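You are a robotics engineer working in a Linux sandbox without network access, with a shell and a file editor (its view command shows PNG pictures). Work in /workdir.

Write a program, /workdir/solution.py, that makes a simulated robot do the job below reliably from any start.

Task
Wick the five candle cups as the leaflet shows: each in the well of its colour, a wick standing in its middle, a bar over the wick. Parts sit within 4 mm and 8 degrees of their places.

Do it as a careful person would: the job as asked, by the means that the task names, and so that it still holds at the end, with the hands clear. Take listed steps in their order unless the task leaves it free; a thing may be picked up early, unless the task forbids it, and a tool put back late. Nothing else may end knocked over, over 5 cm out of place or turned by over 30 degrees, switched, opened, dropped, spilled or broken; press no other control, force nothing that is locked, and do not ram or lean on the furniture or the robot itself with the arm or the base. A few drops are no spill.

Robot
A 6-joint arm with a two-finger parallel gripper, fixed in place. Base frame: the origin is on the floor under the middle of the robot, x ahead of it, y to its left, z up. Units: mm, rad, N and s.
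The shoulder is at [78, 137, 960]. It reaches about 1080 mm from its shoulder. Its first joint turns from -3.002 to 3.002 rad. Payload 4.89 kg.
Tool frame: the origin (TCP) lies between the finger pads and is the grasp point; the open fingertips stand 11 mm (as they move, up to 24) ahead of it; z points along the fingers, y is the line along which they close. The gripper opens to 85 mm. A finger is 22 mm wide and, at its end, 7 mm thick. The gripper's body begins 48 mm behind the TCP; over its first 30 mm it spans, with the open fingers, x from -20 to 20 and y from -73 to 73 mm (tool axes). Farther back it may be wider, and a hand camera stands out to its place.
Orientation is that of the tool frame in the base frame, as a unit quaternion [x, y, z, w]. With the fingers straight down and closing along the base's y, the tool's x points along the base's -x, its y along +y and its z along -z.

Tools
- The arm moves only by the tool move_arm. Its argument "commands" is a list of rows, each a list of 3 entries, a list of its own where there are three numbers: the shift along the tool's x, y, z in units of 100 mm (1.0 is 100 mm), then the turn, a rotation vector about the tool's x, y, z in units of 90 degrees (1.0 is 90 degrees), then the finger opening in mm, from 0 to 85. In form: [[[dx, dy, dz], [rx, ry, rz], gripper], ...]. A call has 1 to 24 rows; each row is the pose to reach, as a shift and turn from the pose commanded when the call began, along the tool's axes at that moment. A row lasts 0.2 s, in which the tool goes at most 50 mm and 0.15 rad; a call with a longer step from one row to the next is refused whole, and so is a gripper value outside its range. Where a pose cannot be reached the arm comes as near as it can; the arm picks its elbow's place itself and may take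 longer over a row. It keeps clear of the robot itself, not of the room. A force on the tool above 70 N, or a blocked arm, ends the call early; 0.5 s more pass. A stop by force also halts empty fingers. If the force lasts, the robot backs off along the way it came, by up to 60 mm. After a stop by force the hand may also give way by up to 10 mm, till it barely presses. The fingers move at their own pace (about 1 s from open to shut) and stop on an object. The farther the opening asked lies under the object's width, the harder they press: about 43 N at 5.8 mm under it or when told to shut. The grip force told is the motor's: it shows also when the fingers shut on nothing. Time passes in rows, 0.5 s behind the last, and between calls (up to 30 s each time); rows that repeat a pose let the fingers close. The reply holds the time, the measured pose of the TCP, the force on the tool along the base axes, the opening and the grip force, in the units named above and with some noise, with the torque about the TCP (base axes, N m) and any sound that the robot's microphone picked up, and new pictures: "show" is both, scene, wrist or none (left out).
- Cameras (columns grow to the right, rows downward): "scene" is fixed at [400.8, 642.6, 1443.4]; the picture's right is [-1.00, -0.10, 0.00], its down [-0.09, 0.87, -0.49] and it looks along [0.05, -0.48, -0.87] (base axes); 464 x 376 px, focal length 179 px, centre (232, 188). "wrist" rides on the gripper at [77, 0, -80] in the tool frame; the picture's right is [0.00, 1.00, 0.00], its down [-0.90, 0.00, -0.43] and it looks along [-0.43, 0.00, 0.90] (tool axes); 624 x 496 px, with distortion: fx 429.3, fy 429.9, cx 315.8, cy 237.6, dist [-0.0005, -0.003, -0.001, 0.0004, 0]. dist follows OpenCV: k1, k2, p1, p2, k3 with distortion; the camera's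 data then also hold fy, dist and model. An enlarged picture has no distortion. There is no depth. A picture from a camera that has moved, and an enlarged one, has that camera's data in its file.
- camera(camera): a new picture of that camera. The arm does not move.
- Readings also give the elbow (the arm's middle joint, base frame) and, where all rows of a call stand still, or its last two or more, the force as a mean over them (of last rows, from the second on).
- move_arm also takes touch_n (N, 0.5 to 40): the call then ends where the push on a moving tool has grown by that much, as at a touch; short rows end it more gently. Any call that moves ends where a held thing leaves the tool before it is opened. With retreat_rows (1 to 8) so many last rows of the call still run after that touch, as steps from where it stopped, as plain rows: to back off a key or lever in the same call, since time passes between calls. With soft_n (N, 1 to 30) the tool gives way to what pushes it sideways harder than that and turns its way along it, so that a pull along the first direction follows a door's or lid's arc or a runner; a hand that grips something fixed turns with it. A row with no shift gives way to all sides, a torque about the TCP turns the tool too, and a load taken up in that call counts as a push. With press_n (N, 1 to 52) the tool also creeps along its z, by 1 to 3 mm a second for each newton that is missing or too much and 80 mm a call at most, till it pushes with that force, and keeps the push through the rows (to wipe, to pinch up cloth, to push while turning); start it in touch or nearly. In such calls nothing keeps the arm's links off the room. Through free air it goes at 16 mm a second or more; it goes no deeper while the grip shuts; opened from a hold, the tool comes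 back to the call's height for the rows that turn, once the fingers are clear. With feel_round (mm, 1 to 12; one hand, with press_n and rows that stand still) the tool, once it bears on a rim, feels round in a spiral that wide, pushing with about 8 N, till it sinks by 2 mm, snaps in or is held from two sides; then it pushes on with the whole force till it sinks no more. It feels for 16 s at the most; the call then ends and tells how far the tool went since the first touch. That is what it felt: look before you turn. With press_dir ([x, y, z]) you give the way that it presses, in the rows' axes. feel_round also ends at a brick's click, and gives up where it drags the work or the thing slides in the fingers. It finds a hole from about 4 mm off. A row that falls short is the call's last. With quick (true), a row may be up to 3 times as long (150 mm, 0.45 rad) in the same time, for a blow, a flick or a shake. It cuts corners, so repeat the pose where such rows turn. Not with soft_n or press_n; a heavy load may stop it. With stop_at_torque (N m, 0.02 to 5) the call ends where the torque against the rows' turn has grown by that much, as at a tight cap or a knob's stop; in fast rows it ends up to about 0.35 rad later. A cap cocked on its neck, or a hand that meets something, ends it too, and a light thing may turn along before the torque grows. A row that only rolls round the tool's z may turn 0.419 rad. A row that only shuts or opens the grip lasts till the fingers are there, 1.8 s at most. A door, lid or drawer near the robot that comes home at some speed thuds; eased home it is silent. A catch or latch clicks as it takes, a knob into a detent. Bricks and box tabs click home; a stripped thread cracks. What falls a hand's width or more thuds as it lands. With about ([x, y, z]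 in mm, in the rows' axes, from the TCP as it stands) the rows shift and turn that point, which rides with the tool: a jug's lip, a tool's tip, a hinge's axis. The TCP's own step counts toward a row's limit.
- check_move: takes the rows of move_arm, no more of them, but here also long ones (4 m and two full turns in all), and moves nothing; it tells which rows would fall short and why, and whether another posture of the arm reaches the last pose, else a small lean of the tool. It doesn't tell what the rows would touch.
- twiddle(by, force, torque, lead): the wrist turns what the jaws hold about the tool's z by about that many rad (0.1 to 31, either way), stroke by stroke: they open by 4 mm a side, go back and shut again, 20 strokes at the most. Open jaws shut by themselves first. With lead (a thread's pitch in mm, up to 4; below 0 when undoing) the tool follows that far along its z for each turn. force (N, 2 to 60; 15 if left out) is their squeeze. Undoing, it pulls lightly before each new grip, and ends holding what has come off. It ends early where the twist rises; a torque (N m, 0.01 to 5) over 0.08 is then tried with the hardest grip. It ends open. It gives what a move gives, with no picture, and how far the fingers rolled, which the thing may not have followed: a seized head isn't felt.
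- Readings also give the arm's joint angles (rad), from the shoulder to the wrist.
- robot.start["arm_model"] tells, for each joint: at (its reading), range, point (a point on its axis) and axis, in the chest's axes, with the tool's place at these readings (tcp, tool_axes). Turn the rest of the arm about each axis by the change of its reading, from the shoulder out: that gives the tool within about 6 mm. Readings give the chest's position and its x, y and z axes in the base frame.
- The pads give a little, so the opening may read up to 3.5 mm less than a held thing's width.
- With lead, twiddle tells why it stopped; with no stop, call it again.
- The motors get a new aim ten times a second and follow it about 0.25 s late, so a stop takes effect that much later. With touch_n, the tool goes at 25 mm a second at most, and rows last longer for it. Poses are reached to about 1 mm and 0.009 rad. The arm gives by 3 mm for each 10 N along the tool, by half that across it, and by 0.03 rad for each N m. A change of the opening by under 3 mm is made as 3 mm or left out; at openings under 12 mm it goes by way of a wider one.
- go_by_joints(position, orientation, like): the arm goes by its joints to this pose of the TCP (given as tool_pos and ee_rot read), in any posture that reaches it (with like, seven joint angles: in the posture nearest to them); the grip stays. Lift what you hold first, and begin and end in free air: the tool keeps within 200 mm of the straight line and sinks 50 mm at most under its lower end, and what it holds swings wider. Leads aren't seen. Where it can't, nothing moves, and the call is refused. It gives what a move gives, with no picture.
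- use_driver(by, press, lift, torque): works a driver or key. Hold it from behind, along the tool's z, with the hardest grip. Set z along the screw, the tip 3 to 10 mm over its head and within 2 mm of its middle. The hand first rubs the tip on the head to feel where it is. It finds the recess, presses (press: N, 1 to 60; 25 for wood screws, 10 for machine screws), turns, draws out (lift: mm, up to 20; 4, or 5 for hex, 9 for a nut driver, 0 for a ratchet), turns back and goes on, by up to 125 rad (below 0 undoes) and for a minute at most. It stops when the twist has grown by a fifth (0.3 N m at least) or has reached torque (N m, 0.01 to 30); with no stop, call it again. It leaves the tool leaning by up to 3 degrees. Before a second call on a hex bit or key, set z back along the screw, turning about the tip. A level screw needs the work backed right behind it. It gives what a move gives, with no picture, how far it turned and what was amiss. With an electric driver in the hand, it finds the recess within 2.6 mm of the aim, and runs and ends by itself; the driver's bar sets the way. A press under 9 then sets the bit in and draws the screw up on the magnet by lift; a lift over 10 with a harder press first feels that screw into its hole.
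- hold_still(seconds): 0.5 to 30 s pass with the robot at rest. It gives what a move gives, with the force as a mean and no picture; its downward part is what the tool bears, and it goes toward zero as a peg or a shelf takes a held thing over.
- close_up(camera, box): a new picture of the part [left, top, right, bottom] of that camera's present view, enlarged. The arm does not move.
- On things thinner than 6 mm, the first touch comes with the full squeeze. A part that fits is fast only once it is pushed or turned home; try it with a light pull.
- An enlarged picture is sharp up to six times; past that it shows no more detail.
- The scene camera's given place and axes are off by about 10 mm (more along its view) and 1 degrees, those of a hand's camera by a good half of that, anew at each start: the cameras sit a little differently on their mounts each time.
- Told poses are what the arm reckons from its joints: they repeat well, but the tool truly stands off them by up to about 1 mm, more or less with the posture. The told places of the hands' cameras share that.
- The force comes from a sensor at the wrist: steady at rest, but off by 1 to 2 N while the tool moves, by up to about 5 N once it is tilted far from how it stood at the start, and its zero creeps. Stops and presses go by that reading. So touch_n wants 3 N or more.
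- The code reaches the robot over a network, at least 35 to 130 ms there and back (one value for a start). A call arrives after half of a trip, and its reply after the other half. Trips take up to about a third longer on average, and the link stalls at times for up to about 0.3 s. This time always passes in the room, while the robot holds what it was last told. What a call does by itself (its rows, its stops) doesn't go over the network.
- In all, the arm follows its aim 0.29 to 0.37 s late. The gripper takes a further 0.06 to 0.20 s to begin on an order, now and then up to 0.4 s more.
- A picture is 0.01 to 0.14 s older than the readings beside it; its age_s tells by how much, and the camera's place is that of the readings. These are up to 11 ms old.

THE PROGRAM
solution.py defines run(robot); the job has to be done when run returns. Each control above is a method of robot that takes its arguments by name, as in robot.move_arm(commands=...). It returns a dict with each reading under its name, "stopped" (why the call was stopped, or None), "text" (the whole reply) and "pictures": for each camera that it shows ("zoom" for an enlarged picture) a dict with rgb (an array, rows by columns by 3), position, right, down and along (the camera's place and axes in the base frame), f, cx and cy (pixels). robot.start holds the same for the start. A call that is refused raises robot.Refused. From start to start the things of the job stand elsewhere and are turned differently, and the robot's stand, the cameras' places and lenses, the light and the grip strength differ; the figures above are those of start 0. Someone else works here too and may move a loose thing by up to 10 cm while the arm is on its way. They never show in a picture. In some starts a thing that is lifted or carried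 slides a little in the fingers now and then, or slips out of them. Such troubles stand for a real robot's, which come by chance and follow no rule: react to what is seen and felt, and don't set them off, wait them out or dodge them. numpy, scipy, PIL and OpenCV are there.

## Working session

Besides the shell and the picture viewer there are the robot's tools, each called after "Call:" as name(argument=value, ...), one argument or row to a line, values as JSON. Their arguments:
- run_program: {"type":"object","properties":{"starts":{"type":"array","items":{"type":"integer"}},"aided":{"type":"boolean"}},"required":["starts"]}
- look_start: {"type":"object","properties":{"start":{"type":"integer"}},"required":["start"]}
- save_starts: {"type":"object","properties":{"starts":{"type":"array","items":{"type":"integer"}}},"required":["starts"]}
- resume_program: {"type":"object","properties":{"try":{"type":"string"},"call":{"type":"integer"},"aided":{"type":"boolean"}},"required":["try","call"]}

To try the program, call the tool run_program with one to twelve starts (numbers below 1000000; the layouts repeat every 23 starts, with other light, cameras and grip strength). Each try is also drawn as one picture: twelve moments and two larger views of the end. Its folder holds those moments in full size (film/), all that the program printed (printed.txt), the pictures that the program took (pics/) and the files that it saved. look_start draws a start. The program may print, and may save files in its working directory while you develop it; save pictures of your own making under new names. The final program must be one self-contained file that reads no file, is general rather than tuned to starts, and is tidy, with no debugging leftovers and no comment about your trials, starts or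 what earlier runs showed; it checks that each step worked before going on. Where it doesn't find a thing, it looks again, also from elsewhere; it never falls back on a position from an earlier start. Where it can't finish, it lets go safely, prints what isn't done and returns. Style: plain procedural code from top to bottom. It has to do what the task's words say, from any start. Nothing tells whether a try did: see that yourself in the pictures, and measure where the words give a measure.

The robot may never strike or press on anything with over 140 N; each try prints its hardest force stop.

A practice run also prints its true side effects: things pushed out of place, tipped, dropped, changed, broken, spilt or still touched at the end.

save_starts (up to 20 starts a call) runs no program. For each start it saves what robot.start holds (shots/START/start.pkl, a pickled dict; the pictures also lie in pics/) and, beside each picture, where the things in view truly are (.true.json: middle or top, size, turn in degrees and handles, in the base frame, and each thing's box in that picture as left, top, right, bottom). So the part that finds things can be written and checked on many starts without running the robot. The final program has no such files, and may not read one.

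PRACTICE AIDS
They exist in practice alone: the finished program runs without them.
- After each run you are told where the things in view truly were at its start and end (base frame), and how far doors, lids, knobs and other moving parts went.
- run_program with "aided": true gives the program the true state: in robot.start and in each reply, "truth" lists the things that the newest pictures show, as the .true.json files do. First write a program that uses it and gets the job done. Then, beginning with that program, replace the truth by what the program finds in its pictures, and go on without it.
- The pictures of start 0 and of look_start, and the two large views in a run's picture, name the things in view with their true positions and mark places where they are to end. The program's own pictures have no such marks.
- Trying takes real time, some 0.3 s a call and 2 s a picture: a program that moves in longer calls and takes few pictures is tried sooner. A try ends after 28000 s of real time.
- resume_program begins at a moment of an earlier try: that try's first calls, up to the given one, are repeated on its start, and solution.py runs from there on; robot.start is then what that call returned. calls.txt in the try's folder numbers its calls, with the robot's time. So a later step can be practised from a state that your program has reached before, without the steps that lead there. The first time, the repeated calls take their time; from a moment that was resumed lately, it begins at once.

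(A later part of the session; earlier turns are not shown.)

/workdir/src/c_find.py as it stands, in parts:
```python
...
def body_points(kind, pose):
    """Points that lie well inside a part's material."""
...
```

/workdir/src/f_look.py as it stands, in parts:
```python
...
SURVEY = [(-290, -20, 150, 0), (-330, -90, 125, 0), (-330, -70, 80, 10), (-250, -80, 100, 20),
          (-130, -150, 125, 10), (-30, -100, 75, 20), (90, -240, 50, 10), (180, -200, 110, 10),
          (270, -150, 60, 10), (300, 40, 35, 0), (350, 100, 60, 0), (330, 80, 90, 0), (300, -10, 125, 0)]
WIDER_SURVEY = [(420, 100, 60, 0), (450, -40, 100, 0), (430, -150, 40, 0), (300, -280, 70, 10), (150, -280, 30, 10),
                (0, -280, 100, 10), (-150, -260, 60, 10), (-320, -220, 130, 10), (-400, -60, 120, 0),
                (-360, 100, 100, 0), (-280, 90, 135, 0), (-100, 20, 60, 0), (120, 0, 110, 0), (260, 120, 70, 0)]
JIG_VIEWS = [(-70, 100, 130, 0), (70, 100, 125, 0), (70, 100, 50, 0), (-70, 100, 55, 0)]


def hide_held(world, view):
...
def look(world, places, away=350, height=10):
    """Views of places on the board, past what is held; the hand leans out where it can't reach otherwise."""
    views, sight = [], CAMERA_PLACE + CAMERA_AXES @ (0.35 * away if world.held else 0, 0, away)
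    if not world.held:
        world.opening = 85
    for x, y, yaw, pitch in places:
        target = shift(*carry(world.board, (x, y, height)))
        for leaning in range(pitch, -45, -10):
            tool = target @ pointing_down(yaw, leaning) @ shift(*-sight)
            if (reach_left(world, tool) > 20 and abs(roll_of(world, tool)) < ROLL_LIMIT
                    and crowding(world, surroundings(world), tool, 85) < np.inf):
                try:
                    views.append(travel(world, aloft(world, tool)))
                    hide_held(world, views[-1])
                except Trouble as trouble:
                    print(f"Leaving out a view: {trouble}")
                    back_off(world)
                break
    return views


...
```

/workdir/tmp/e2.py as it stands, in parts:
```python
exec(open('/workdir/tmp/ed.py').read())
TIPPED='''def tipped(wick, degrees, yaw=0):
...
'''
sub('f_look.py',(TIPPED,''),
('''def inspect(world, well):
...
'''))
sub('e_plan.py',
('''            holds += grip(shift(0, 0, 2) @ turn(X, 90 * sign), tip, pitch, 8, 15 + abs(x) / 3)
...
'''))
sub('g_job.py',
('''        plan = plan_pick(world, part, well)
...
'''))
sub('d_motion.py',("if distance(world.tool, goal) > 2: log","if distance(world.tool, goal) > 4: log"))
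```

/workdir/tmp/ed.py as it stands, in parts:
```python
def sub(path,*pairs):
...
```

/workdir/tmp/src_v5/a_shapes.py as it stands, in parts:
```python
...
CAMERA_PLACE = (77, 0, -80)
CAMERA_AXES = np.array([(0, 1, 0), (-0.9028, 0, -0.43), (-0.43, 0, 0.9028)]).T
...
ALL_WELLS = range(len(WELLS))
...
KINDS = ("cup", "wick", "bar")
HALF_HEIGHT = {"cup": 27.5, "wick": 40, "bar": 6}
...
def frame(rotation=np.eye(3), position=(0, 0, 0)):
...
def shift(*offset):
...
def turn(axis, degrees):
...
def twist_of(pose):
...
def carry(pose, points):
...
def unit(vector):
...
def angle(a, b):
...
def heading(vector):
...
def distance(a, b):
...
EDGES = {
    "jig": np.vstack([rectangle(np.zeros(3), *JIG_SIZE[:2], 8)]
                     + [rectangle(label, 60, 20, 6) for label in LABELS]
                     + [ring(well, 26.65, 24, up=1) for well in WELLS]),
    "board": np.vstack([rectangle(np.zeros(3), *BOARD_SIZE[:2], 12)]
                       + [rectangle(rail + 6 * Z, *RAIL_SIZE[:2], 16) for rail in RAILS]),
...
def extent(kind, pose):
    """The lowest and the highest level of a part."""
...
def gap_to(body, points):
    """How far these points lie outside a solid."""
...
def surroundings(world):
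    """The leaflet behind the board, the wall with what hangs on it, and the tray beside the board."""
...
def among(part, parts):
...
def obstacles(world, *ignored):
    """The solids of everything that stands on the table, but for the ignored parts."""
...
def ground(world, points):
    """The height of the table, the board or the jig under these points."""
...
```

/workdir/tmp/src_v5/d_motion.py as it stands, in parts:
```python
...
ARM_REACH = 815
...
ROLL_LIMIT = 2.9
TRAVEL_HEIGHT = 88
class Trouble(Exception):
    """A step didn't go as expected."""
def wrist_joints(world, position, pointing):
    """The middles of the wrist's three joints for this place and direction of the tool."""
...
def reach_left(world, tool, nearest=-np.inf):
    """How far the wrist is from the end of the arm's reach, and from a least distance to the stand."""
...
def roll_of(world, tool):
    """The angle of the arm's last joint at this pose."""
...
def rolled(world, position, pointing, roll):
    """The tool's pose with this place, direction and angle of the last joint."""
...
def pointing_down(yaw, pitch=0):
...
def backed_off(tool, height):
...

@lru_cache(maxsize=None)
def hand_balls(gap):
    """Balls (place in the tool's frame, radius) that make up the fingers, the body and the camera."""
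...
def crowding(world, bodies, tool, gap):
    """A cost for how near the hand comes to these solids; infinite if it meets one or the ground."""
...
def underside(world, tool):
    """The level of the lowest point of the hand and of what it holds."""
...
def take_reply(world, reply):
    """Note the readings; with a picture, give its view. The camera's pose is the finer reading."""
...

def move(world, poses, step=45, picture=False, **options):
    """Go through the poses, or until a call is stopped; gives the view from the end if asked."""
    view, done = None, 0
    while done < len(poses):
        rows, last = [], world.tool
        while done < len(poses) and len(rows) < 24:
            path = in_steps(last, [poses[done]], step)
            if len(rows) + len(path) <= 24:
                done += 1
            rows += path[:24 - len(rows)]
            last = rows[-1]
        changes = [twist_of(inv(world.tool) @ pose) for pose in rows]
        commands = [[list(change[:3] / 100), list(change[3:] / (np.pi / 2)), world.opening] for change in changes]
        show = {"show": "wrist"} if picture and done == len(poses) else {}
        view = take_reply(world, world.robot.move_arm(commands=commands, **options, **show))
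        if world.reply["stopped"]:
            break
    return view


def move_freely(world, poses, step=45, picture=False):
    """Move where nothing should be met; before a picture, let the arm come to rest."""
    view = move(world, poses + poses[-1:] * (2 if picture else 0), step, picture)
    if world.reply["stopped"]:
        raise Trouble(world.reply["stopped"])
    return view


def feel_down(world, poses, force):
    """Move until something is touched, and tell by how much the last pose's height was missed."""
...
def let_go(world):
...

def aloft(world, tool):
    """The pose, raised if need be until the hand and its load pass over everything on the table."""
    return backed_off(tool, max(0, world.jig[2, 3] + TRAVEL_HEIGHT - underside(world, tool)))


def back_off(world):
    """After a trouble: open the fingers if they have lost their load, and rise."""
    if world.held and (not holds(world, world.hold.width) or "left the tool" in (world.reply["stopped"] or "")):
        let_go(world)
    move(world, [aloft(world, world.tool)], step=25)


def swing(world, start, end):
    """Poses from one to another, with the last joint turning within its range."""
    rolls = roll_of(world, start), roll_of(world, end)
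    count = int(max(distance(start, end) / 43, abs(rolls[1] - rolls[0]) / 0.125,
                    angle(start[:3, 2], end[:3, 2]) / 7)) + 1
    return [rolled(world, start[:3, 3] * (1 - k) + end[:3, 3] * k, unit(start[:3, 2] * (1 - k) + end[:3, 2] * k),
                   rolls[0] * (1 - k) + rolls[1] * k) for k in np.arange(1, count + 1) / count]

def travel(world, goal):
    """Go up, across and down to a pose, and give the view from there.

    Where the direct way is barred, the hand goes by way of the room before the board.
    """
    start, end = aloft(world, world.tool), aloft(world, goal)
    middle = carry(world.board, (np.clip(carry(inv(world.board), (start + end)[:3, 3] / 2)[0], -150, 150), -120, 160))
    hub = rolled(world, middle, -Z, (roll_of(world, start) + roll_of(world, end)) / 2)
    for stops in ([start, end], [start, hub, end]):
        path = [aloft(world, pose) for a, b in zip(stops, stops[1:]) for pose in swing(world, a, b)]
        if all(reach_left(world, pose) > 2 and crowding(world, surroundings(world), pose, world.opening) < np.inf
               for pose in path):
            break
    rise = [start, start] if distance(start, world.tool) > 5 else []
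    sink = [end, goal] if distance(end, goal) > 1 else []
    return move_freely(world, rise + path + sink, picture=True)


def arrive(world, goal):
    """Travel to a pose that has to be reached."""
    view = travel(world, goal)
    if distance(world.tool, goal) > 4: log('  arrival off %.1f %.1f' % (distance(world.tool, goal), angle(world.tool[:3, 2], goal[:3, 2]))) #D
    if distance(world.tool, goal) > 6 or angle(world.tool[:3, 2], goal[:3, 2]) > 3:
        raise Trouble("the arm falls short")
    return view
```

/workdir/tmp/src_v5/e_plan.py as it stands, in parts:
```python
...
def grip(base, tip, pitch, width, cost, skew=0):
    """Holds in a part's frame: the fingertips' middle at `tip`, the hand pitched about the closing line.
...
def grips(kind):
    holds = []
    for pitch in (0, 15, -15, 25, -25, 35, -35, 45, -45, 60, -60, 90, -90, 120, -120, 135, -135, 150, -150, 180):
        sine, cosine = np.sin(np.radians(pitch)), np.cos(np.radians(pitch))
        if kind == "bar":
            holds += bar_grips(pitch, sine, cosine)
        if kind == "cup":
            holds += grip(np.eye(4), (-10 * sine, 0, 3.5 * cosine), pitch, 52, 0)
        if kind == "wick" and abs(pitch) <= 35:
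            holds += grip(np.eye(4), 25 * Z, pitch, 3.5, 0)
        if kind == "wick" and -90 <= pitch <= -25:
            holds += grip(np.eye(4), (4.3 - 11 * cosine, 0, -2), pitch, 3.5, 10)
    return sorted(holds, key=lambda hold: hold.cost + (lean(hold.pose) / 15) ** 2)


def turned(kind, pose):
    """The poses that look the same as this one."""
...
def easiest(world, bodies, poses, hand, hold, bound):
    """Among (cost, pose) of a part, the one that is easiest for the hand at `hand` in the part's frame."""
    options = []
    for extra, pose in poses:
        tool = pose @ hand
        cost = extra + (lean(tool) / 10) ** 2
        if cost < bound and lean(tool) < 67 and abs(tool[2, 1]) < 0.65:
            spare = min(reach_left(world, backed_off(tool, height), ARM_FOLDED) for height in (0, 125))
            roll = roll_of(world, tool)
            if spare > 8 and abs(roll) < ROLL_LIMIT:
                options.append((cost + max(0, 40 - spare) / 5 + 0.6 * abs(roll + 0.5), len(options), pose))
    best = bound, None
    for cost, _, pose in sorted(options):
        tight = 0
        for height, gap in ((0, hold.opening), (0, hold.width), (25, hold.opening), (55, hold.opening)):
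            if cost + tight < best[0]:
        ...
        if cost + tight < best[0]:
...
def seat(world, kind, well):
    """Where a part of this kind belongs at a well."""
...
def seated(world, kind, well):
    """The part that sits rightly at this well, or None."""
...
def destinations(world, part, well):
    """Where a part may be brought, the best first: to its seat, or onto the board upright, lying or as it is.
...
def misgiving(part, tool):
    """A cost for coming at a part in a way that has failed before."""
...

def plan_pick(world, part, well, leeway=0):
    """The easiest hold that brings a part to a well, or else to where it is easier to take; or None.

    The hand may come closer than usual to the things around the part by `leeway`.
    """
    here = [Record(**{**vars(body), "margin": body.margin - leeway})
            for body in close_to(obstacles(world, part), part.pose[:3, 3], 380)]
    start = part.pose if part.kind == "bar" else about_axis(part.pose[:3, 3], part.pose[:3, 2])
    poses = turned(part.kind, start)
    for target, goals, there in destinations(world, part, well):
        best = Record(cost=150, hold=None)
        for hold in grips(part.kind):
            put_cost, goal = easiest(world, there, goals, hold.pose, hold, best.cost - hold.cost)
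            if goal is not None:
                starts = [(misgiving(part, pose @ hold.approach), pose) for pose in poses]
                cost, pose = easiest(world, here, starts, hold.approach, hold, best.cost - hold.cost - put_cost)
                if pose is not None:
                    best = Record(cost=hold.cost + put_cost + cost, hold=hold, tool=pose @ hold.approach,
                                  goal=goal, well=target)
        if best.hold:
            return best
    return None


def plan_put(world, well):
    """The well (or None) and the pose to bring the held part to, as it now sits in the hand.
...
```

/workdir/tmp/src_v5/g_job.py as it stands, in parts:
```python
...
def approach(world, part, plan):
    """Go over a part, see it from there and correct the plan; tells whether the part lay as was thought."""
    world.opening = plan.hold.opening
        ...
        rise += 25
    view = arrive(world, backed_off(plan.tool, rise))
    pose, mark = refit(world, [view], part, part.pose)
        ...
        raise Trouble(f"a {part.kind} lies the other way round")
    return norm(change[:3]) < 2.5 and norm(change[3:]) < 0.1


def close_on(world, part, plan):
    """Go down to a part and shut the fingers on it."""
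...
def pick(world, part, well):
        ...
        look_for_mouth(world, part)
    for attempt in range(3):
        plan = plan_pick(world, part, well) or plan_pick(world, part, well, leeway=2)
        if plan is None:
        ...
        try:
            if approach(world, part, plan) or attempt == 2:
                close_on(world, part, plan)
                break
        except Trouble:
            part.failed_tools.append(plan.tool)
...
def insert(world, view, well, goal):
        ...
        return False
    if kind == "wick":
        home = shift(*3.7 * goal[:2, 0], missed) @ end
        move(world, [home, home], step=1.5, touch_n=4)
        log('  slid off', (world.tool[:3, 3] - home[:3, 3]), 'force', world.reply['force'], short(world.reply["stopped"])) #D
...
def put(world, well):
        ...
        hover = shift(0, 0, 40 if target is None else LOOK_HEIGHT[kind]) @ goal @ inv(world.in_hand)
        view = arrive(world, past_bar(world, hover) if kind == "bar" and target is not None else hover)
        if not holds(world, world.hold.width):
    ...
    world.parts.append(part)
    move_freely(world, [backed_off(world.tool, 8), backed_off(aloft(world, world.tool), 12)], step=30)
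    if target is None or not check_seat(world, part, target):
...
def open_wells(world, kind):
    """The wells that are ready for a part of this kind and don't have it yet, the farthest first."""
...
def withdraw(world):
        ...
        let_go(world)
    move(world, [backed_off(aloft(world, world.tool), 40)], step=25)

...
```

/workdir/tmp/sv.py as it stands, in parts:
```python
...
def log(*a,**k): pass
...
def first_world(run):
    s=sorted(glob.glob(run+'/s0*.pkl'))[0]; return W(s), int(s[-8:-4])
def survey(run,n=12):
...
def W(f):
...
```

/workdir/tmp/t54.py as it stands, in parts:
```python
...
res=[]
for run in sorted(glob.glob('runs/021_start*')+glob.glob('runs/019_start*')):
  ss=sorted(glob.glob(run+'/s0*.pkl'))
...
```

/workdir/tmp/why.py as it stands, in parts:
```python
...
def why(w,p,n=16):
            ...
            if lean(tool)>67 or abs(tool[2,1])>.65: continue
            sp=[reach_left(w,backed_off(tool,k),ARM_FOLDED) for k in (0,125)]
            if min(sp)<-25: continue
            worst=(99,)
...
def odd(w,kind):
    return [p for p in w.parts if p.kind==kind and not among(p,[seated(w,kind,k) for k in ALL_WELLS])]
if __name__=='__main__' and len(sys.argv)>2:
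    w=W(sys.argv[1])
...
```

```bash
cd /workdir && cat > tmp/t55.py <<'EOF'
exec(open('/workdir/tmp/sv.py').read())
w=W('runs/021_start18/s0202.pkl')
def elbow_at(world,wrist):
    way,length=unit(wrist-world.shoulder),min(norm(wrist-world.shoulder),ARM_REACH)
    along=(length**2+425**2-392**2)/(2*length)
    return world.shoulder+along*way+np.sqrt(425**2-along**2)*unit(Z-way[2]*way)
def selfgap(w,tool):
    first=wrist_joints(w,tool[:3,3],tool[:3,2])[0]; e=elbow_at(w,first)
    b=hand_balls(85); p=carry(tool,b[:,:3]); line=np.linspace(first,e,30)
    g=norm(p[:,None]-line,axis=2)-b[:,3:]
    i,j=np.unravel_index(np.argmin(g),g.shape)
    return g.min().round(1),b[i].round().tolist(),j,e
R=Rotation.from_quat([0.828,-0.007,0.56,0.002]).as_matrix()
for z in (796.3,850,880.5,905): print(z,selfgap(w,frame(R,(333.4,501.4,z))))
for l in (45,55,62): 
    for yaw in (0,180,-30,30,150,210,90):
        print(l,yaw,[selfgap(w,shift(333,501,z)@turn(Z,yaw)@turn(Y,180-l)@turn(Z,180*k))[0] for k in (0,1) for z in (800,900)])
EOF
python tmp/t55.py; grep -h SHORT runs/0*/log.txt | grep -v "start18" | sed 's/.*(row [0-9]*: //' | cut -c1-140 | awk -F'[' '{split($1,a,";"); print a[1], "[" $2}' | sed 's/\.[0-9]//g' | sort | uniq -c | sort -k1 -n -r | head -40
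```

```text
796.3 (np.float64(64.8), [-20.0, 74.0, -74.0, 3.0], np.int64(0), array([ 182.8,  322.8, 1207.5]))
850 (np.float64(64.8), [-20.0, 74.0, -74.0, 3.0], np.int64(0), array([ 169.5,  287.8, 1252.8]))
880.5 (np.float64(64.8), [-20.0, 74.0, -74.0, 3.0], np.int64(0), array([ 161. ,  265.6, 1275.9]))
905 (np.float64(64.8), [-20.0, 74.0, -74.0, 3.0], np.int64(0), array([ 153.9,  246.9, 1292.8]))
45 0 [np.float64(98.1), np.float64(98.1), np.float64(98.1), np.float64(98.1)]
45 180 [np.float64(139.3), np.float64(139.3), np.float64(139.3), np.float64(139.3)]
45 -30 [np.float64(69.9), np.float64(69.9), np.float64(78.7), np.float64(78.7)]
45 30 [np.float64(114.8), np.float64(115.8), np.float64(114.8), np.float64(115.8)]
45 150 [np.float64(145.2), np.float64(145.2), np.float64(145.2), np.float64(145.2)]
45 210 [np.float64(131.4), np.float64(131.4), np.float64(131.4), np.float64(131.4)]
45 90 [np.float64(144.5), np.float64(144.5), np.float64(144.5), np.float64(144.5)]
55 0 [np.float64(87.4), np.float64(87.4), np.float64(87.4), np.float64(87.4)]
55 180 [np.float64(140.9), np.float64(140.9), np.float64(140.9), np.float64(140.9)]
55 -30 [np.float64(57.9), np.float64(57.9), np.float64(65.5), np.float64(65.5)]
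55 30 [np.float64(105.6), np.float64(111.9), np.float64(105.6), np.float64(111.9)]
55 150 [np.float64(147.6), np.float64(147.6), np.float64(147.6), np.float64(147.6)]
55 210 [np.float64(132.0), np.float64(132.0), np.float64(132.0), np.float64(132.0)]
55 90 [np.float64(145.9), np.float64(148.0), np.float64(145.9), np.float64(148.0)]
62 0 [np.float64(75.8), np.float64(75.8), np.float64(75.8), np.float64(75.8)]
62 180 [np.float64(141.7), np.float64(141.7), np.float64(141.7), np.float64(141.7)]
62 -30 [np.float64(51.0), np.float64(51.0), np.float64(56.4), np.float64(56.4)]
62 30 [np.float64(96.8), np.float64(105.3), np.float64(96.8), np.float64(105.3)]
62 150 [np.float64(148.9), np.float64(148.9), np.float64(148.9), np.float64(148.9)]
62 210 [np.float64(132.3), np.float64(132.3), np.float64(132.3), np.float64(132.3)]
62 90 [np.float64(143.5), np.float64(148.8), np.float64(143.5), np.float64(148.8)]
    119 the arm would meet the robot's body [333, 501, 880]
     12 the arm would meet the robot's body [211, 287, 1004]
      9 the arm would meet the robot's body [235, 278, 1005]
      9 the arm would meet the robot's body [210, 287, 1004]
      8 the arm would meet the robot's body [240, 276, 1004]
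      6 the arm would meet the robot's body [234, 278, 1005]
      5 the arm would meet the robot's body [238, 277, 1004]
      5 the arm would meet the robot's body [235, 270, 1004]
      4 the arm would meet the robot's body [238, 277, 1005]
      4 the arm would meet the robot's body [235, 277, 1004]
      3 the arm would meet the robot's body [250, 262, 1005]
      2 the arm would meet the robot's body [338, 556, 881]
      2 the arm would meet the robot's body [249, 263, 1005]
      2 the arm would meet the robot's body [239, 277, 1004]
      2 the arm would meet the robot's body [235, 277, 1005]
      2 the arm would meet the robot's body [234, 271, 1004]
      1 the arm would meet the robot's body [59, 379, 979]
      1 the arm would meet the robot's body [236, 280, 1004]
      1 the arm would meet the robot's body [234, 279, 1005]
      1 the arm would meet the robot's body [233, 281, 1004]
      1 the arm would meet the robot's body [233, 280, 1005]
      1 the arm would meet the robot's body [196, 312, 1005]
      1 the arm would meet the robot's body [196, 311, 1005]
      1 the arm would meet the robot's body [174, 484, 794]
      1 the arm would meet the robot's body [174, 484, 789]
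      1 the arm would meet the robot's body [174, 483, 793]
      1 the arm would meet the robot's body [131, 500, 794]
      1 the arm would meet the robot's body [-68, 398, 982]
      1 joint 3 at its end (1 is at the shoulder) [610, 765, 883]
      1 joint 3 at its end (1 is at the shoulder) [529, 742, 837]
      1 joint 3 at its end (1 is at the shoulder) [528, 742, 846]
      1 joint 3 at its end (1 is at the shoulder) [528, 741, 882]
      1 joint 3 at its end (1 is at the shoulder) [528, 741, 874]
      1 joint 3 at its end (1 is at the shoulder) [528, 741, 865]
      1 joint 3 at its end (1 is at the shoulder) [528, 741, 855]
```

```bash
cd /workdir && cat > tmp/t56.py <<'EOF'
exec(open('/workdir/tmp/sv.py').read())
for run,stop in (('021_start16',(250,262,1005)),('021_start12',None),('021_start14',None),('021_start9',None)):
    w=W(sorted(glob.glob('runs/'+run+'/s0*.pkl'))[0]); w.held=None; w.opening=85
    print(run,w.board[:3,3],[l.split('] ')[0][:12]+l[l.rindex('['):].strip() for l in open('runs/'+run+'/log.txt') if 'SHORT' in l][:9:2])
    for name,L in (('S',SURVEY),('W',WIDER_SURVEY)):
      for x,y,yaw,pitch in L:
        sight=CAMERA_PLACE+CAMERA_AXES@(0,0,350)
        tool=shift(*carry(w.board,(x,y,10)))@pointing_down(yaw,pitch)@shift(*-sight)
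        a,b,c=wrist_joints(w,tool[:3,3],tool[:3,2]); f=norm((a-w.shoulder)[:2])
        if f<260: print('  ',name,(x,y,yaw,pitch),tool[:3,3],'fold %.0f'%f,'dist %.0f'%norm(a-w.shoulder))
EOF
python tmp/t56.py
```

```text
021_start16 [254.5 572.  749.5] [' 313  1101s [250.1, 262.5, 1005.2]', ' 315  1103s [250.1, 262.5, 1005.1]', ' 317  1105s [249.9, 263.6, 1005.2]']
   W (0, -280, 100, 10) [ 257.1  261.  1004.6] fold 231 dist 372
   W (-150, -260, 60, 10) [  86.2  286.3 1004.6] fold 199 dist 360
021_start12 [254.5 584.9 749.5] [' 220   634s [238.3, 277.8, 1004.6]', ' 222   636s [238.5, 277.9, 1004.5]', ' 317   998s [238.6, 277.0, 1005.1]', ' 319  1001s [238.8, 277.1, 1005.0]']
   W (0, -280, 100, 10) [ 259.8  274.  1004.6] fold 245 dist 380
   W (-150, -260, 60, 10) [  88.7  297.8 1004.6] fold 212 dist 367
021_start14 [106.  584.8 749.4] [' 221   633s [211.7, 287.1, 1004.5]', ' 223   636s [211.7, 287.1, 1004.5]', ' 225   638s [211.7, 287.1, 1004.5]', ' 227   640s [210.3, 287.5, 1004.5]', ' 319  1000s [211.5, 287.3, 1004.1]']
   S (90, -240, 50, 10) [ 175.5  320.6 1004.5] fold 258 dist 396
   W (150, -280, 30, 10) [ 228.4  288.9 1004.5] fold 248 dist 390
   W (0, -280, 100, 10) [ 111.1  273.9 1004.5] fold 190 dist 352
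   W (-150, -260, 60, 10) [ -60.1  297.8 1004.5] fold 223 dist 373
021_start9 [203.9 586.2 749.9] [' 114   344s [235.4, 277.9, 1005.0]', ' 116   349s [235.4, 278.0, 1005.0]', ' 118   351s [235.4, 278.0, 1005.0]', ' 211   665s [234.8, 278.3, 1005.0]', ' 213   670s [234.9, 278.4, 1005.1]']
   W (0, -280, 100, 10) [ 209.5  275.2 1005. ] fold 221 dist 367
   W (-150, -260, 60, 10) [  38.3  298.9 1005. ] fold 209 dist 366
```

```bash
cd /workdir && cat > tmp/e1.py <<'EOF'
exec(open('/workdir/tmp/ed.py').read())
sub('d_motion.py',
('''def move(world, poses, step=45, picture=False, **options):
    """Go through the poses, or until a call is stopped; gives the view from the end if asked."""
''','''def as_commands(world, poses):
    changes = [twist_of(inv(world.tool) @ pose) for pose in poses]
    return [[list(change[:3] / 100), list(change[3:] / (np.pi / 2)), world.opening] for change in changes]


def can_pass(world, poses):
    """Whether the robot says that the arm gets through these poses from where it is."""
    return "would fall short" not in world.robot.check_move(commands=as_commands(world, poses))["text"]


def is_at(world, pose, leeway):
    return distance(world.tool, pose) < leeway and angle(world.tool[:3, 2], pose[:3, 2]) < leeway / 2


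def move(world, poses, step=45, picture=False, **options):
    """Go through the poses, until a call is stopped or falls short; gives the view from the end if asked."""
'''),
('''        changes = [twist_of(inv(world.tool) @ pose) for pose in rows]
        commands = [[list(change[:3] / 100), list(change[3:] / (np.pi / 2)), world.opening] for change in changes]
        show = {"show": "wrist"} if picture and done == len(poses) else {}
        view = take_reply(world, world.robot.move_arm(commands=commands, **options, **show))
        if world.reply["stopped"]:
            break
''','''        show = {"show": "wrist"} if picture and done == len(poses) else {}
        view = take_reply(world, world.robot.move_arm(commands=as_commands(world, rows), **options, **show))
        if not is_at(world, last, 3) and 'touch_n' not in options: log('  LAG %.1f %.1f' % (distance(world.tool, last), angle(world.tool[:3, 2], last[:3, 2]))) #D
        if world.reply["stopped"] or not is_at(world, last, 16):
            break
'''),
('''        raise Trouble(world.reply["stopped"])
    return view
''','''        raise Trouble(world.reply["stopped"])
    if not is_at(world, poses[-1], 7):
        raise Trouble("the arm falls short")
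    return view
'''),
('''def aloft(world, tool):
    """The pose, raised if need be until the hand and its load pass over everything on the table."""
    return backed_off(tool, max(0, world.jig[2, 3] + TRAVEL_HEIGHT - underside(world, tool)))


def back_off(world):
    """After a trouble: open the fingers if they have lost their load, and rise."""
    if world.held and (not holds(world, world.hold.width) or "left the tool" in (world.reply["stopped"] or "")):
        let_go(world)
    move(world, [aloft(world, world.tool)], step=25)


''','''def within_reach(world, tool):
    """The pose, drawn toward the robot if it lies at the end of the arm's reach."""
    inward = unit((world.shoulder - tool[:3, 3]) * (1, 1, 0))
    return shift(*1.2 * max(0, 5 - reach_left(world, tool)) * inward) @ tool


def aloft(world, tool, extra=0):
    """The pose, raised if need be until the hand and its load pass over everything on the table."""
    rise = max(0, world.jig[2, 3] + TRAVEL_HEIGHT - underside(world, tool)) + extra
    return within_reach(world, backed_off(tool, rise))


'''),
('''def travel(world, goal):
''','''def back_off(world):
    """After a trouble: open the fingers if they have lost their load, and rise; upright, if the wrist is stuck."""
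    if world.held and (not holds(world, world.hold.width) or "left the tool" in (world.reply["stopped"] or "")):
        let_go(world)
    clear = aloft(world, world.tool)
    move(world, [clear], step=25)
    if not world.reply["stopped"] and not is_at(world, clear, 7):
        upright = aloft(world, rolled(world, clear[:3, 3], -Z, roll_of(world, clear)))
        move(world, swing(world, world.tool, upright), touch_n=10)


def travel(world, goal):
'''),
('''        if all(reach_left(world, pose) > 2 and crowding(world, surroundings(world), pose, world.opening) < np.inf
               for pose in path):
''','''        if all(crowding(world, surroundings(world), pose, world.opening) < np.inf for pose in path):
'''),
('''

def arrive(world, goal):
    """Travel to a pose that has to be reached."""
    view = travel(world, goal)
    if distance(world.tool, goal) > 4: log('  arrival off %.1f %.1f' % (distance(world.tool, goal), angle(world.tool[:3, 2], goal[:3, 2]))) #D
    if distance(world.tool, goal) > 6 or angle(world.tool[:3, 2], goal[:3, 2]) > 3:
        raise Trouble("the arm falls short")
    return view
''',''))
sub('e_plan.py',
('''@lru_cache(maxsize=None)
def grips(kind):''','''def wick_grips(pitch, cosine):
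    """Holds at the top of a standing wick, and across the rod of a lying one."""
    holds = grip(np.eye(4), 25 * Z, pitch, 3.5, 0) if abs(pitch) <= 35 else []
    if -90 <= pitch <= -25 or pitch == 90:
        for (depth, shallow), (along, low) in itertools.product(((4.3, 0), (2.3, 25)), ((-2, 0), (-17, 12), (16, 20))):
            tip = (np.sign(pitch) * (11 * cosine - depth), 0, along)
            holds += grip(np.eye(4), tip, pitch, 3.5, 10 + shallow + low)
    return holds


@lru_cache(maxsize=None)
def grips(kind):'''),
('''        if kind == "wick" and abs(pitch) <= 35:
            holds += grip(np.eye(4), 25 * Z, pitch, 3.5, 0)
        if kind == "wick" and -90 <= pitch <= -25:
            holds += grip(np.eye(4), (4.3 - 11 * cosine, 0, -2), pitch, 3.5, 10)
''','''        if kind == "wick":
            holds += wick_grips(pitch, cosine)
'''),
('for height in (0, 125))','for height in (0, 70))'))
sub('f_look.py',
('''    """Views of places on the board, past what is held; the hand leans out where it can't reach otherwise."""''',
 '''    """Views of places on the board, past what is held; the hand leans as it must to get there."""'''),
('''        for leaning in range(pitch, -45, -10):
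            tool = target @ pointing_down(yaw, leaning) @ shift(*-sight)
            if (reach_left(world, tool) > 20 and abs(roll_of(world, tool)) < ROLL_LIMIT
                    and crowding(world, surroundings(world), tool, 85) < np.inf):
''','''        for leaning in sorted(range(pitch - 50, 41, 10), key=lambda leaning: abs(leaning - pitch)):
            tool = target @ pointing_down(yaw, leaning) @ shift(*-sight)
            if (reach_left(world, tool) > 20 and norm((tool[:3, 3] - world.shoulder)[:2]) > NEAREST_LOOK
                    and abs(roll_of(world, tool)) < ROLL_LIMIT
                    and crowding(world, surroundings(world), tool, 85) < np.inf):
'''),
('''JIG_VIEWS = [(-70, 100, 130, 0), (70, 100, 125, 0), (70, 100, 50, 0), (-70, 100, 55, 0)]
''','''JIG_VIEWS = [(-70, 100, 130, 0), (70, 100, 125, 0), (70, 100, 50, 0), (-70, 100, 55, 0)]
NEAREST_LOOK = 350
'''))
sub('g_job.py',
('''    """Go over a part, see it from there and correct the plan; tells whether the part lay as was thought."""''',
 '''    """Go over a part, see it from there and correct the plan; tells whether the plan is still good."""'''),
('view = arrive(world, backed_off(plan.tool, rise))','view = travel(world, within_reach(world, backed_off(plan.tool, rise)))'),
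('''    return norm(change[:3]) < 2.5 and norm(change[3:]) < 0.1
''','''    if norm(change[:3]) > 2.5 or norm(change[3:]) > 0.1:
        return False
    if not can_pass(world, [plan.tool, within_reach(world, backed_off(plan.tool, 130))]):
        raise Trouble(f"the arm doesn't get at a {part.kind} this way")
    return True
'''),
('''    for attempt in range(3):
        plan = plan_pick''','''    for attempt in range(4):
        plan = plan_pick'''),
('''            if approach(world, part, plan) or attempt == 2:
                close_on(world, part, plan)
                break
''','''            if approach(world, part, plan):
                close_on(world, part, plan)
                break
            if attempt == 3:
                raise Trouble(f"the views of a {part.kind} don't agree")
'''),
('view = arrive(world, past_bar','view = travel(world, past_bar'),
('backed_off(aloft(world, world.tool), 12)]','aloft(world, world.tool, 12)]'),
('[backed_off(aloft(world, world.tool), 40)]','[aloft(world, world.tool, 40)]'))
EOF
python tmp/e1.py && python tmp/why.py runs/021_start12/s0161.pkl wick 0; python tmp/why.py runs/021_start14/s0159.pkl wick 0;  time python tmp/why.py runs/021_start16/s0254.pkl bar 0; grep -n 'arrive' src/*.py
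```

```text
wick [526.3 443.5 752.3] axis [0.26, -0.96, -0.13] board [ 271.8 -141.2    2.8] shoulder [ 60.    0.2 959.9] board heading -0.038937181802720995
[(79, None, 52), (79, None, 52)]
wick [197.6 513.2 755.1] axis [-0.44, -0.89, -0.09] board [ 91.7 -71.5   5.7] shoulder [ 60.3  -0.1 959.8] board heading -0.07560984244178522
[(12, None, 5), (12, None, 5)]
bar [558.9 779.1 746.3] axis [0.01, -0.02, 1.0] board [302.3 210.1  -3.2] shoulder [ 59.9   0.1 960. ] board heading -0.5665573834694876
[None, None]
real	0m38.043s
user	0m38.090s
sys	0m0.060s
```

```bash
cd /workdir && cat > tmp/e1.py <<'EOF'
exec(open('/workdir/tmp/ed.py').read())
sub('e_plan.py',
('''    poses = turned(part.kind, start)
    for target, goals, there in destinations(world, part, well):
        best = Record(cost=150, hold=None)
        for hold in grips(part.kind):
            put_cost, goal = easiest(world, there, goals, hold.pose, hold, best.cost - hold.cost)
            if goal is not None:
                starts = [(misgiving(part, pose @ hold.approach), pose) for pose in poses]
                cost, pose = easiest(world, here, starts, hold.approach, hold, best.cost - hold.cost - put_cost)
                if pose is not None:
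                    best = Record(cost=hold.cost + put_cost + cost, hold=hold, tool=pose @ hold.approach,
                                  goal=goal, well=target)
        if best.hold:
            return best
    return None
''','''    poses, holds = turned(part.kind, start), grips(part.kind)
    for target, goals, there in destinations(world, part, well):
        best, possible = Record(cost=150, hold=None), []
        for hold in holds:
            starts = [(hold.cost + misgiving(part, pose @ hold.approach), pose) for pose in poses]
            cost, pose = easiest(world, here, starts, hold.approach, hold, best.cost)
            if pose is not None:
                possible.append(hold)
                put_cost, goal = easiest(world, there, goals, hold.pose, hold, best.cost - cost)
                if goal is not None:
                    best = Record(cost=cost + put_cost, hold=hold, tool=pose @ hold.approach, well=target)
        if best.hold:
            return best
        holds = possible
    return None
'''))
EOF
python tmp/e1.py; grep -n 'plan.goal' src/*.py; sed -i 's/for k in (0,125)/for k in (0,70)/; s/if min(sp)<-25: continue/if min(sp)<MINSP: continue/; s/^def why/MINSP=8\ndef why/' tmp/why.py; time python tmp/why.py runs/021_start16/s0254.pkl bar 12
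```

```text
bar [558.9 779.1 746.3] axis [0.01, -0.02, 1.0] board [302.3 210.1  -3.2] shoulder [ 59.9   0.1 960. ] board heading -0.5665573834694876
[None, None]
-4.3 w 16/25 cost 66 lean 22 dir 95 reach [45. 42.] roll 3.1 ('body [294. 870. 860.]', 0, [-20, -55, -20])
-4.3 w 16/25 cost 66 lean 22 dir 95 reach [45. 42.] roll -0.0 ('body [294. 870. 860.]', 0, [20, 56, -20])
-6.2 w 16/34 cost 60 lean 22 dir 95 reach [45. 42.] roll 3.1 ('body [294. 870. 860.]', 0, [-20, -58, -21])
-6.2 w 16/34 cost 60 lean 22 dir 95 reach [45. 42.] roll -0.0 ('body [294. 870. 860.]', 0, [20, 58, -21])
-6.4 w 16/25 cost 36 lean 31 dir 139 reach [26. 19.] roll 3.0 ('ground', 0, [-11, 20, 24])
-6.4 w 16/25 cost 36 lean 31 dir 139 reach [26. 19.] roll -0.2 ('ground', 0, [11, -20, 24])
-7.6 w 16/25 cost 76 lean 35 dir 112 reach [47. 45.] roll 3.1 ('ground', 0, [-11, 20, 24])
-7.6 w 16/25 cost 76 lean 35 dir 112 reach [47. 45.] roll -0.0 ('ground', 0, [11, -20, 24])
-7.6 w 16/25 cost 76 lean 40 dir 97 reach [83. 85.] roll -3.0 ('ground', 0, [-11, 20, 24])
-7.6 w 16/25 cost 76 lean 40 dir 97 reach [83. 85.] roll 0.1 ('ground', 0, [11, -19, 24])
-7.7 w 16/25 cost 76 lean 46 dir 86 reach [110. 116.] roll -2.9 ('ground', 0, [-11, 20, 24])
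-7.7 w 16/25 cost 76 lean 46 dir 86 reach [110. 116.] roll 0.2 ('ground', 0, [11, -20, 24])
real	0m9.309s
user	0m9.280s
sys	0m0.095s
```

```bash
cd /workdir && cat > tmp/e1.py <<'EOF'
exec(open('/workdir/tmp/ed.py').read())
sub('e_plan.py',
('def plan_pick(world, part, well, leeway=0):','def plan_pick(world, part, well, tight=False):'),
('''    The hand may come closer than usual to the things around the part by `leeway`.
''','''    In a tight plan the hand may come closer than usual to the things around the part.
'''),
('"margin": body.margin - leeway})','"margin": 0.6 * body.margin - 1.4 if tight else body.margin})'))
sub('g_job.py',('leeway=2)','tight=True)'))
EOF
python tmp/e1.py; cat > tmp/mc.py <<'EOF'
exec(open('/workdir/tmp/why.py').read().split("if __name__")[0])
import copy
kind=sys.argv[1]; N=int(sys.argv[2]); rng=np.random.default_rng(int(sys.argv[3]))
runs=sorted(glob.glob('runs/019_start*')+glob.glob('runs/021_start*'))
def stage(run):
    w=W(sorted(glob.glob(run+'/s0*.pkl'))[0]); w.held=None
    for k in KINDS[:KINDS.index(kind)]:
        for j,p in enumerate([p for p in w.parts if p.kind==k][:5]): p.pose=seat(w,k,p.colour if k=='cup' else j)
    return w
fails=0;n=0;steps=[];T=[]
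while n<N:
    run=runs[rng.integers(len(runs))]; w=stage(run)
    ps=[p for p in w.parts if p.kind==kind]; rng.shuffle(ps); p=ps[0]; done=rng.integers(5)
    wells=open_wells(w,kind)
    for q,j in zip(ps[1:1+done],wells): q.pose=seat(w,kind,q.colour if kind=='cup' else j)
    well=p.colour if kind=='cup' else (open_wells(w,kind) or [None])[0]
    if well is None: continue
    to=seat(w,kind,well)[:3,3]-p.pose[:3,3]
    xy=p.pose[:2,3]+unit(to)[:2]*rng.uniform(0,70)+rng.normal(0,35,2)
    att={'cup':[turn(Y,90),turn(Y,90),turn(Y,180)],'wick':[turn(Y,96)],'bar':[turn(X,0),turn(X,90),turn(X,180)]}[kind]
    a=rng.integers(len(att)); pose=shift(*xy,0)@turn(Z,rng.uniform(0,360))@att[a]
    pts=carry(pose,np.vstack([EDGES[kind][:,:3],HALF_HEIGHT[kind]*Z]))
    g=ground(w,pts)
    if g.max()!=g.min(): continue
    pose=shift(0,0,g[0]-pts[:,2].min())@pose
    pts=np.vstack([carry(pose,EDGES[kind][:,:3]),body_points(kind,pose)])
    if min(gap_to(b,pts).min() for b in obstacles(w,p))<-0.1: continue
    p.pose=pose; n+=1; out=[]
    for step in range(5):
        t=time.time(); plan=plan_pick(w,p,well) or plan_pick(w,p,well,True); T.append(time.time()-t)
        if plan is None: out.append('NONE'); break
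        out.append('%s/%d'%(plan.well,plan.cost))
        if plan.well is not None: break
        w.held,w.hold,w.in_hand=p,plan.hold,inv(plan.hold.pose)
        _,goal=plan_put(w,None); w.held=None
        p.pose=goal
        if kind=='bar':
            roll=(np.degrees(np.arctan2(goal[2,1],goal[2,2]))+45)%90-45; p.pose=goal@turn(X,-roll)
        if kind=='cup':
            tl=angle(goal[:3,2],Z); p.pose=shift(*goal[:3,3])@turn(Z,heading(goal[:3,2]))@turn(Y,90*round(tl/90))
        p.pose=shift(0,0,w.board[2,3]-extent(kind,p.pose)[0])@p.pose
    else: out.append('LOOP')
    steps.append(len(out))
    if out[-1] in('NONE','LOOP'):
        fails+=1; q=Record(**vars(p)); 
        print(run[5:],'done',done,'att',a,'at',carry(inv(w.board),pose[:3,3]).round(),'hd %.0f'%heading(pose[:3,0 if kind=='bar' else 2]),'near %.0f'%min(gap_to(b,pts).min() for b in obstacles(w,p)),out,flush=True)
        pickle.dump(vars(w),open('tmp/mc_%s_%d.pkl'%(kind,fails),'wb'))
print(kind,'fails',fails,'of',n,'steps',np.bincount(steps),'time',np.percentile(T,[50,90,100]))
EOF
(python tmp/mc.py wick 150 1 > tmp/mcw.txt 2>&1; python tmp/mc.py cup 150 1 > tmp/mcc.txt 2>&1) & timeout 550 python tmp/mc.py bar 100 1 > tmp/mcb.txt 2>&1; wait; cat tmp/mcw.txt tmp/mcc.txt tmp/mcb.txt
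```

```text
019_start8 done 1 att 0 at [219. -94.   6.] hd 42 near 9 ['NONE']
019_start13 done 3 att 0 at [ 126. -162.   -3.] hd 3 near 137 ['NONE']
019_start4 done 0 att 0 at [ 222. -103.    6.] hd 94 near 1 ['NONE']
021_start16 done 0 att 0 at [ 260. -160.   -3.] hd 12 near 26 ['NONE']
019_start2 done 0 att 0 at [216. -86.   6.] hd -26 near 4 ['NONE']
019_start1 done 3 att 0 at [256.   8.   6.] hd -80 near 2 ['NONE']
019_start8 done 0 att 0 at [ 211. -115.    6.] hd -10 near 1 ['NONE']
019_start1 done 1 att 0 at [269. -59.   6.] hd 133 near 4 ['NONE']
021_start16 done 1 att 0 at [244. -27.   6.] hd 77 near 6 ['NONE']
021_start6 done 2 att 0 at [228. -86.   6.] hd -137 near 12 ['NONE']
019_start11 done 0 att 0 at [247. -65.   6.] hd -142 near 2 ['NONE']
021_start18 done 2 att 0 at [217. -72.   6.] hd -149 near 1 ['NONE']
019_start1 done 4 att 0 at [230. -37.   6.] hd 19 near -0 ['NONE']
wick fails 13 of 150 steps [ 0 93 47 10] time [0.7 1.2 1.5]
019_start15 done 0 att 0 at [-163.    6.   26.] hd 63 near 8 ['NONE']
019_start8 done 0 att 2 at [-181.   -7.   28.] hd -52 near 30 ['None/1', 'None/1', 'None/1', 'None/1', 'None/1', 'LOOP']
021_start7 done 1 att 2 at [-269.  -78.   28.] hd 166 near 28 ['None/1', 'None/1', 'None/1', 'None/1', 'None/1', 'LOOP']
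021_start16 done 0 att 2 at [-278.   10.   28.] hd -35 near 56 ['None/1', 'None/1', 'None/1', 'None/1', 'None/1', 'LOOP']
019_start5 done 0 att 2 at [-174.  -94.   28.] hd -175 near 54 ['None/1', 'None/1', 'None/1', 'None/1', 'None/1', 'LOOP']
cup fails 5 of 150 steps [  0 100  44   2   0   0   4] time [0.2 0.6 1. ]
021_start10 done 2 att 2 at [327. 118.   6.] hd -131 near 3 ['NONE']
019_start1 done 3 att 0 at [267. 194.  -3.] hd 128 near 25 ['NONE']
021_start10 done 0 att 0 at [377. 178.  -3.] hd 17 near 15 ['NONE']
021_start12 done 3 att 2 at [302.  87.   6.] hd -129 near 2 ['NONE']
bar fails 4 of 100 steps [ 0 44 47  9] time [1.4 2.  4.6]
```

```bash
cd /workdir && python - <<'EOF'
s=open('tmp/mc.py').read()
s=s.replace("""        t=time.time(); plan=""","""        if step==1 and out[0]=='none' or step==2:
            for q in ps[1:]:
                if not among(q,[seated(w,kind,j) for j in ALL_WELLS]): q.pose=seat(w,kind,q.colour if kind=='cup' else [j for j in open_wells(w,kind) if j!=well][0])
        t=time.time(); plan=""").replace("if plan is None: out.append('NONE'); break","""if plan is None and step==0: out.append('none'); continue
        if plan is None: out.append('NONE'); break""").replace('range(5):\n        if step','range(6):\n        if step')
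open('tmp/mc.py','w').write(s)
EOF
(python tmp/mc.py wick 250 2 > tmp/mcw.txt 2>&1; python tmp/mc.py cup 250 2 > tmp/mcc.txt 2>&1) & timeout 570 python tmp/mc.py bar 170 2 > tmp/mcb.txt 2>&1; wait; cat tmp/mcw.txt tmp/mcc.txt tmp/mcb.txt
```

```text
019_start8 done 0 att 0 at [ 239. -162.   -3.] hd 176 near 121 ['none', 'NONE']
019_start1 done 1 att 0 at [199. -27.   6.] hd -111 near 6 ['none', 'NONE']
021_start10 done 4 att 0 at [302. -12.   6.] hd 69 near 13 ['none', 'NONE']
wick fails 3 of 250 steps [  0 150  87  13] time [0.9 1.3 1.6]
cup fails 0 of 250 steps [  0 150  86   8   6] time [0.3 0.6 1.3]
021_start12 done 3 att 2 at [308. 231.  -3.] hd 155 near 60 ['none', 'NONE']
021_start10 done 0 att 1 at [303. 204.  -1.] hd 162 near 55 ['none', 'NONE']
019_start1 done 4 att 2 at [378. 198.  -3.] hd -77 near 59 ['none', 'NONE']
021_start10 done 3 att 2 at [407. 178.  -3.] hd 159 near 73 ['none', 'NONE']
021_start10 done 0 att 2 at [452. 166.  -3.] hd 138 near 92 ['none', 'NONE']
bar fails 5 of 170 steps [ 0 77 81 11  1] time [1.3 2.1 4.3]
```

```bash
cd /workdir && cat > tmp/t57.py <<'EOF'
exec(open('/workdir/tmp/why.py').read().split("if __name__")[0])
for f in sys.argv[1:]:
    w=W(f); kind=f.split('_')[1]; p=odd(w,kind)[0]; print(f,p.pose[:3,3],'board',w.board[:3,3],'leaflet',(inv(w.board)@w.leaflet)[:3,3]); why(w,p,4)
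EOF
python tmp/t57.py tmp/mc_bar_[1-5].pkl tmp/mc_wick_[1-3].pkl
```

```text
tmp/mc_bar_1.pkl [562.9 815.8 746.5] board [254.5 584.9 749.5] leaflet [ -0.  162.3  -4.2]
-13.5 w 66/75 cost 22 lean 30 dir 65 reach [79. 79.] roll -0.3 ('body [254. 867. 859.]', 0, [20, 70, -60])
-13.5 w 66/75 cost 22 lean 30 dir 65 reach [79. 79.] roll 2.9 ('body [254. 867. 859.]', 0, [-20, -70, -60])
-13.7 w 66/75 cost 16 lean 30 dir 65 reach [78. 78.] roll -0.3 ('body [254. 867. 859.]', 0, [20, 70, -71])
-13.7 w 66/75 cost 16 lean 30 dir 65 reach [78. 78.] roll 2.9 ('body [254. 867. 859.]', 0, [-20, -71, -71])
tmp/mc_bar_2.pkl [658.6 838.9 748.7] board [355.5 635.4 749.7] leaflet [  0.1 163.1  -4.1]
-12.5 w 66/75 cost 22 lean 30 dir 72 reach [12. 12.] roll 2.7 ('body [356. 919. 860.]', 0, [-20, -70, -30])
-12.5 w 66/75 cost 22 lean 30 dir 72 reach [12. 12.] roll -0.4 ('body [356. 919. 860.]', 0, [20, 71, -30])
-13.3 w 66/75 cost 16 lean 30 dir 72 reach [11. 11.] roll 2.7 ('body [356. 919. 860.]', 0, [-20, -70, -30])
-13.3 w 66/75 cost 16 lean 30 dir 72 reach [11. 11.] roll -0.4 ('body [356. 919. 860.]', 0, [20, 71, -30])
tmp/mc_bar_3.pkl [683.6 834.  746.3] board [305.8 636.8 749.3] leaflet [  0. 165.  -4.]
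tmp/mc_bar_4.pkl [762.9 812.5 746.7] board [355.5 635.4 749.7] leaflet [  0.1 163.1  -4.1]
tmp/mc_bar_5.pkl [807.8 800.9 746.7] board [355.5 635.4 749.7] leaflet [  0.1 163.1  -4.1]
tmp/mc_wick_1.pkl [544.1 422.1 746.6] board [305.8 584.8 749.9] leaflet [  0. 165.  -4.]
-0.1 w 3/12 cost 53 lean 54 dir 13 reach [225. 204.] roll -2.5 ('ground', 0, [-11, -13, 24])
-0.4 w 3/12 cost 53 lean 41 dir 23 reach [231. 212.] roll -2.5 ('ground', 0, [-11, -13, 24])
-0.5 w 3/12 cost 53 lean 21 dir 70 reach [297. 282.] roll 0.5 ('ground', 0, [11, 13, 24])
-0.5 w 3/12 cost 53 lean 21 dir 70 reach [297. 282.] roll -2.7 ('ground', 0, [-11, -13, 24])
tmp/mc_wick_2.pkl [505.2 609.3 755. ] board [305.8 636.8 749.3] leaflet [  0. 165.  -4.]
-2.2 w 3/12 cost 53 lean 31 dir -10 reach [200. 197.] roll -0.3 ('ground', 0, [11, 13, 24])
-2.2 w 3/12 cost 53 lean 31 dir -10 reach [200. 197.] roll 2.8 ('ground', 0, [-11, -13, 24])
-2.4 w 3/21 cost 55 lean 61 dir 69 reach [279. 279.] roll 2.8 ('body [537. 613. 764.]', 0, [7, 11, 24])
-2.5 w 3/21 cost 55 lean 52 dir 60 reach [284. 281.] roll 2.7 ('body [537. 613. 764.]', 0, [7, 15, 24])
tmp/mc_wick_3.pkl [657.  623.  755.5] board [355.5 635.4 749.7] leaflet [  0.1 163.1  -4.1]
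-3.4 w 3/12 cost 61 lean 6 dir -111 reach [19. 10.] roll 2.6 ('body [706. 620. 764.]', 0, [-8, 19, 9])
-3.4 w 3/12 cost 61 lean 6 dir -111 reach [19. 10.] roll -0.5 ('body [706. 620. 764.]', 0, [7, -19, 9])
-3.5 w 3/12 cost 53 lean 12 dir -171 reach [29. 15.] roll 2.6 ('body [606. 620. 765.]', 0, [2, -19, 15])
-3.5 w 3/12 cost 53 lean 12 dir -171 reach [29. 15.] roll -0.6 ('body [606. 620. 765.]', 0, [-2, 19, 15])
```

```bash
cd /workdir && cat > tmp/e1.py <<'EOF'
exec(open('/workdir/tmp/ed.py').read())
sub('g_job.py',
('''    if norm(change[:3]) > 2.5 or norm(change[3:]) > 0.1:
        return False
''','''    grounded = crowding(world, [], shift(0, 0, 3) @ plan.tool, world.opening) == np.inf
    if norm(change[:3]) > 2.5 or norm(change[3:]) > 0.1 or grounded:
        return False
'''))
EOF
python tmp/e1.py; python tmp/build.py; python -c "
import ast,sys; ast.parse(open('/workdir/solution.py').read())"; python -m pyflakes solution.py 2>&1 | head
```

```text
1883 lines
python3.13: No module named pyflakes
```

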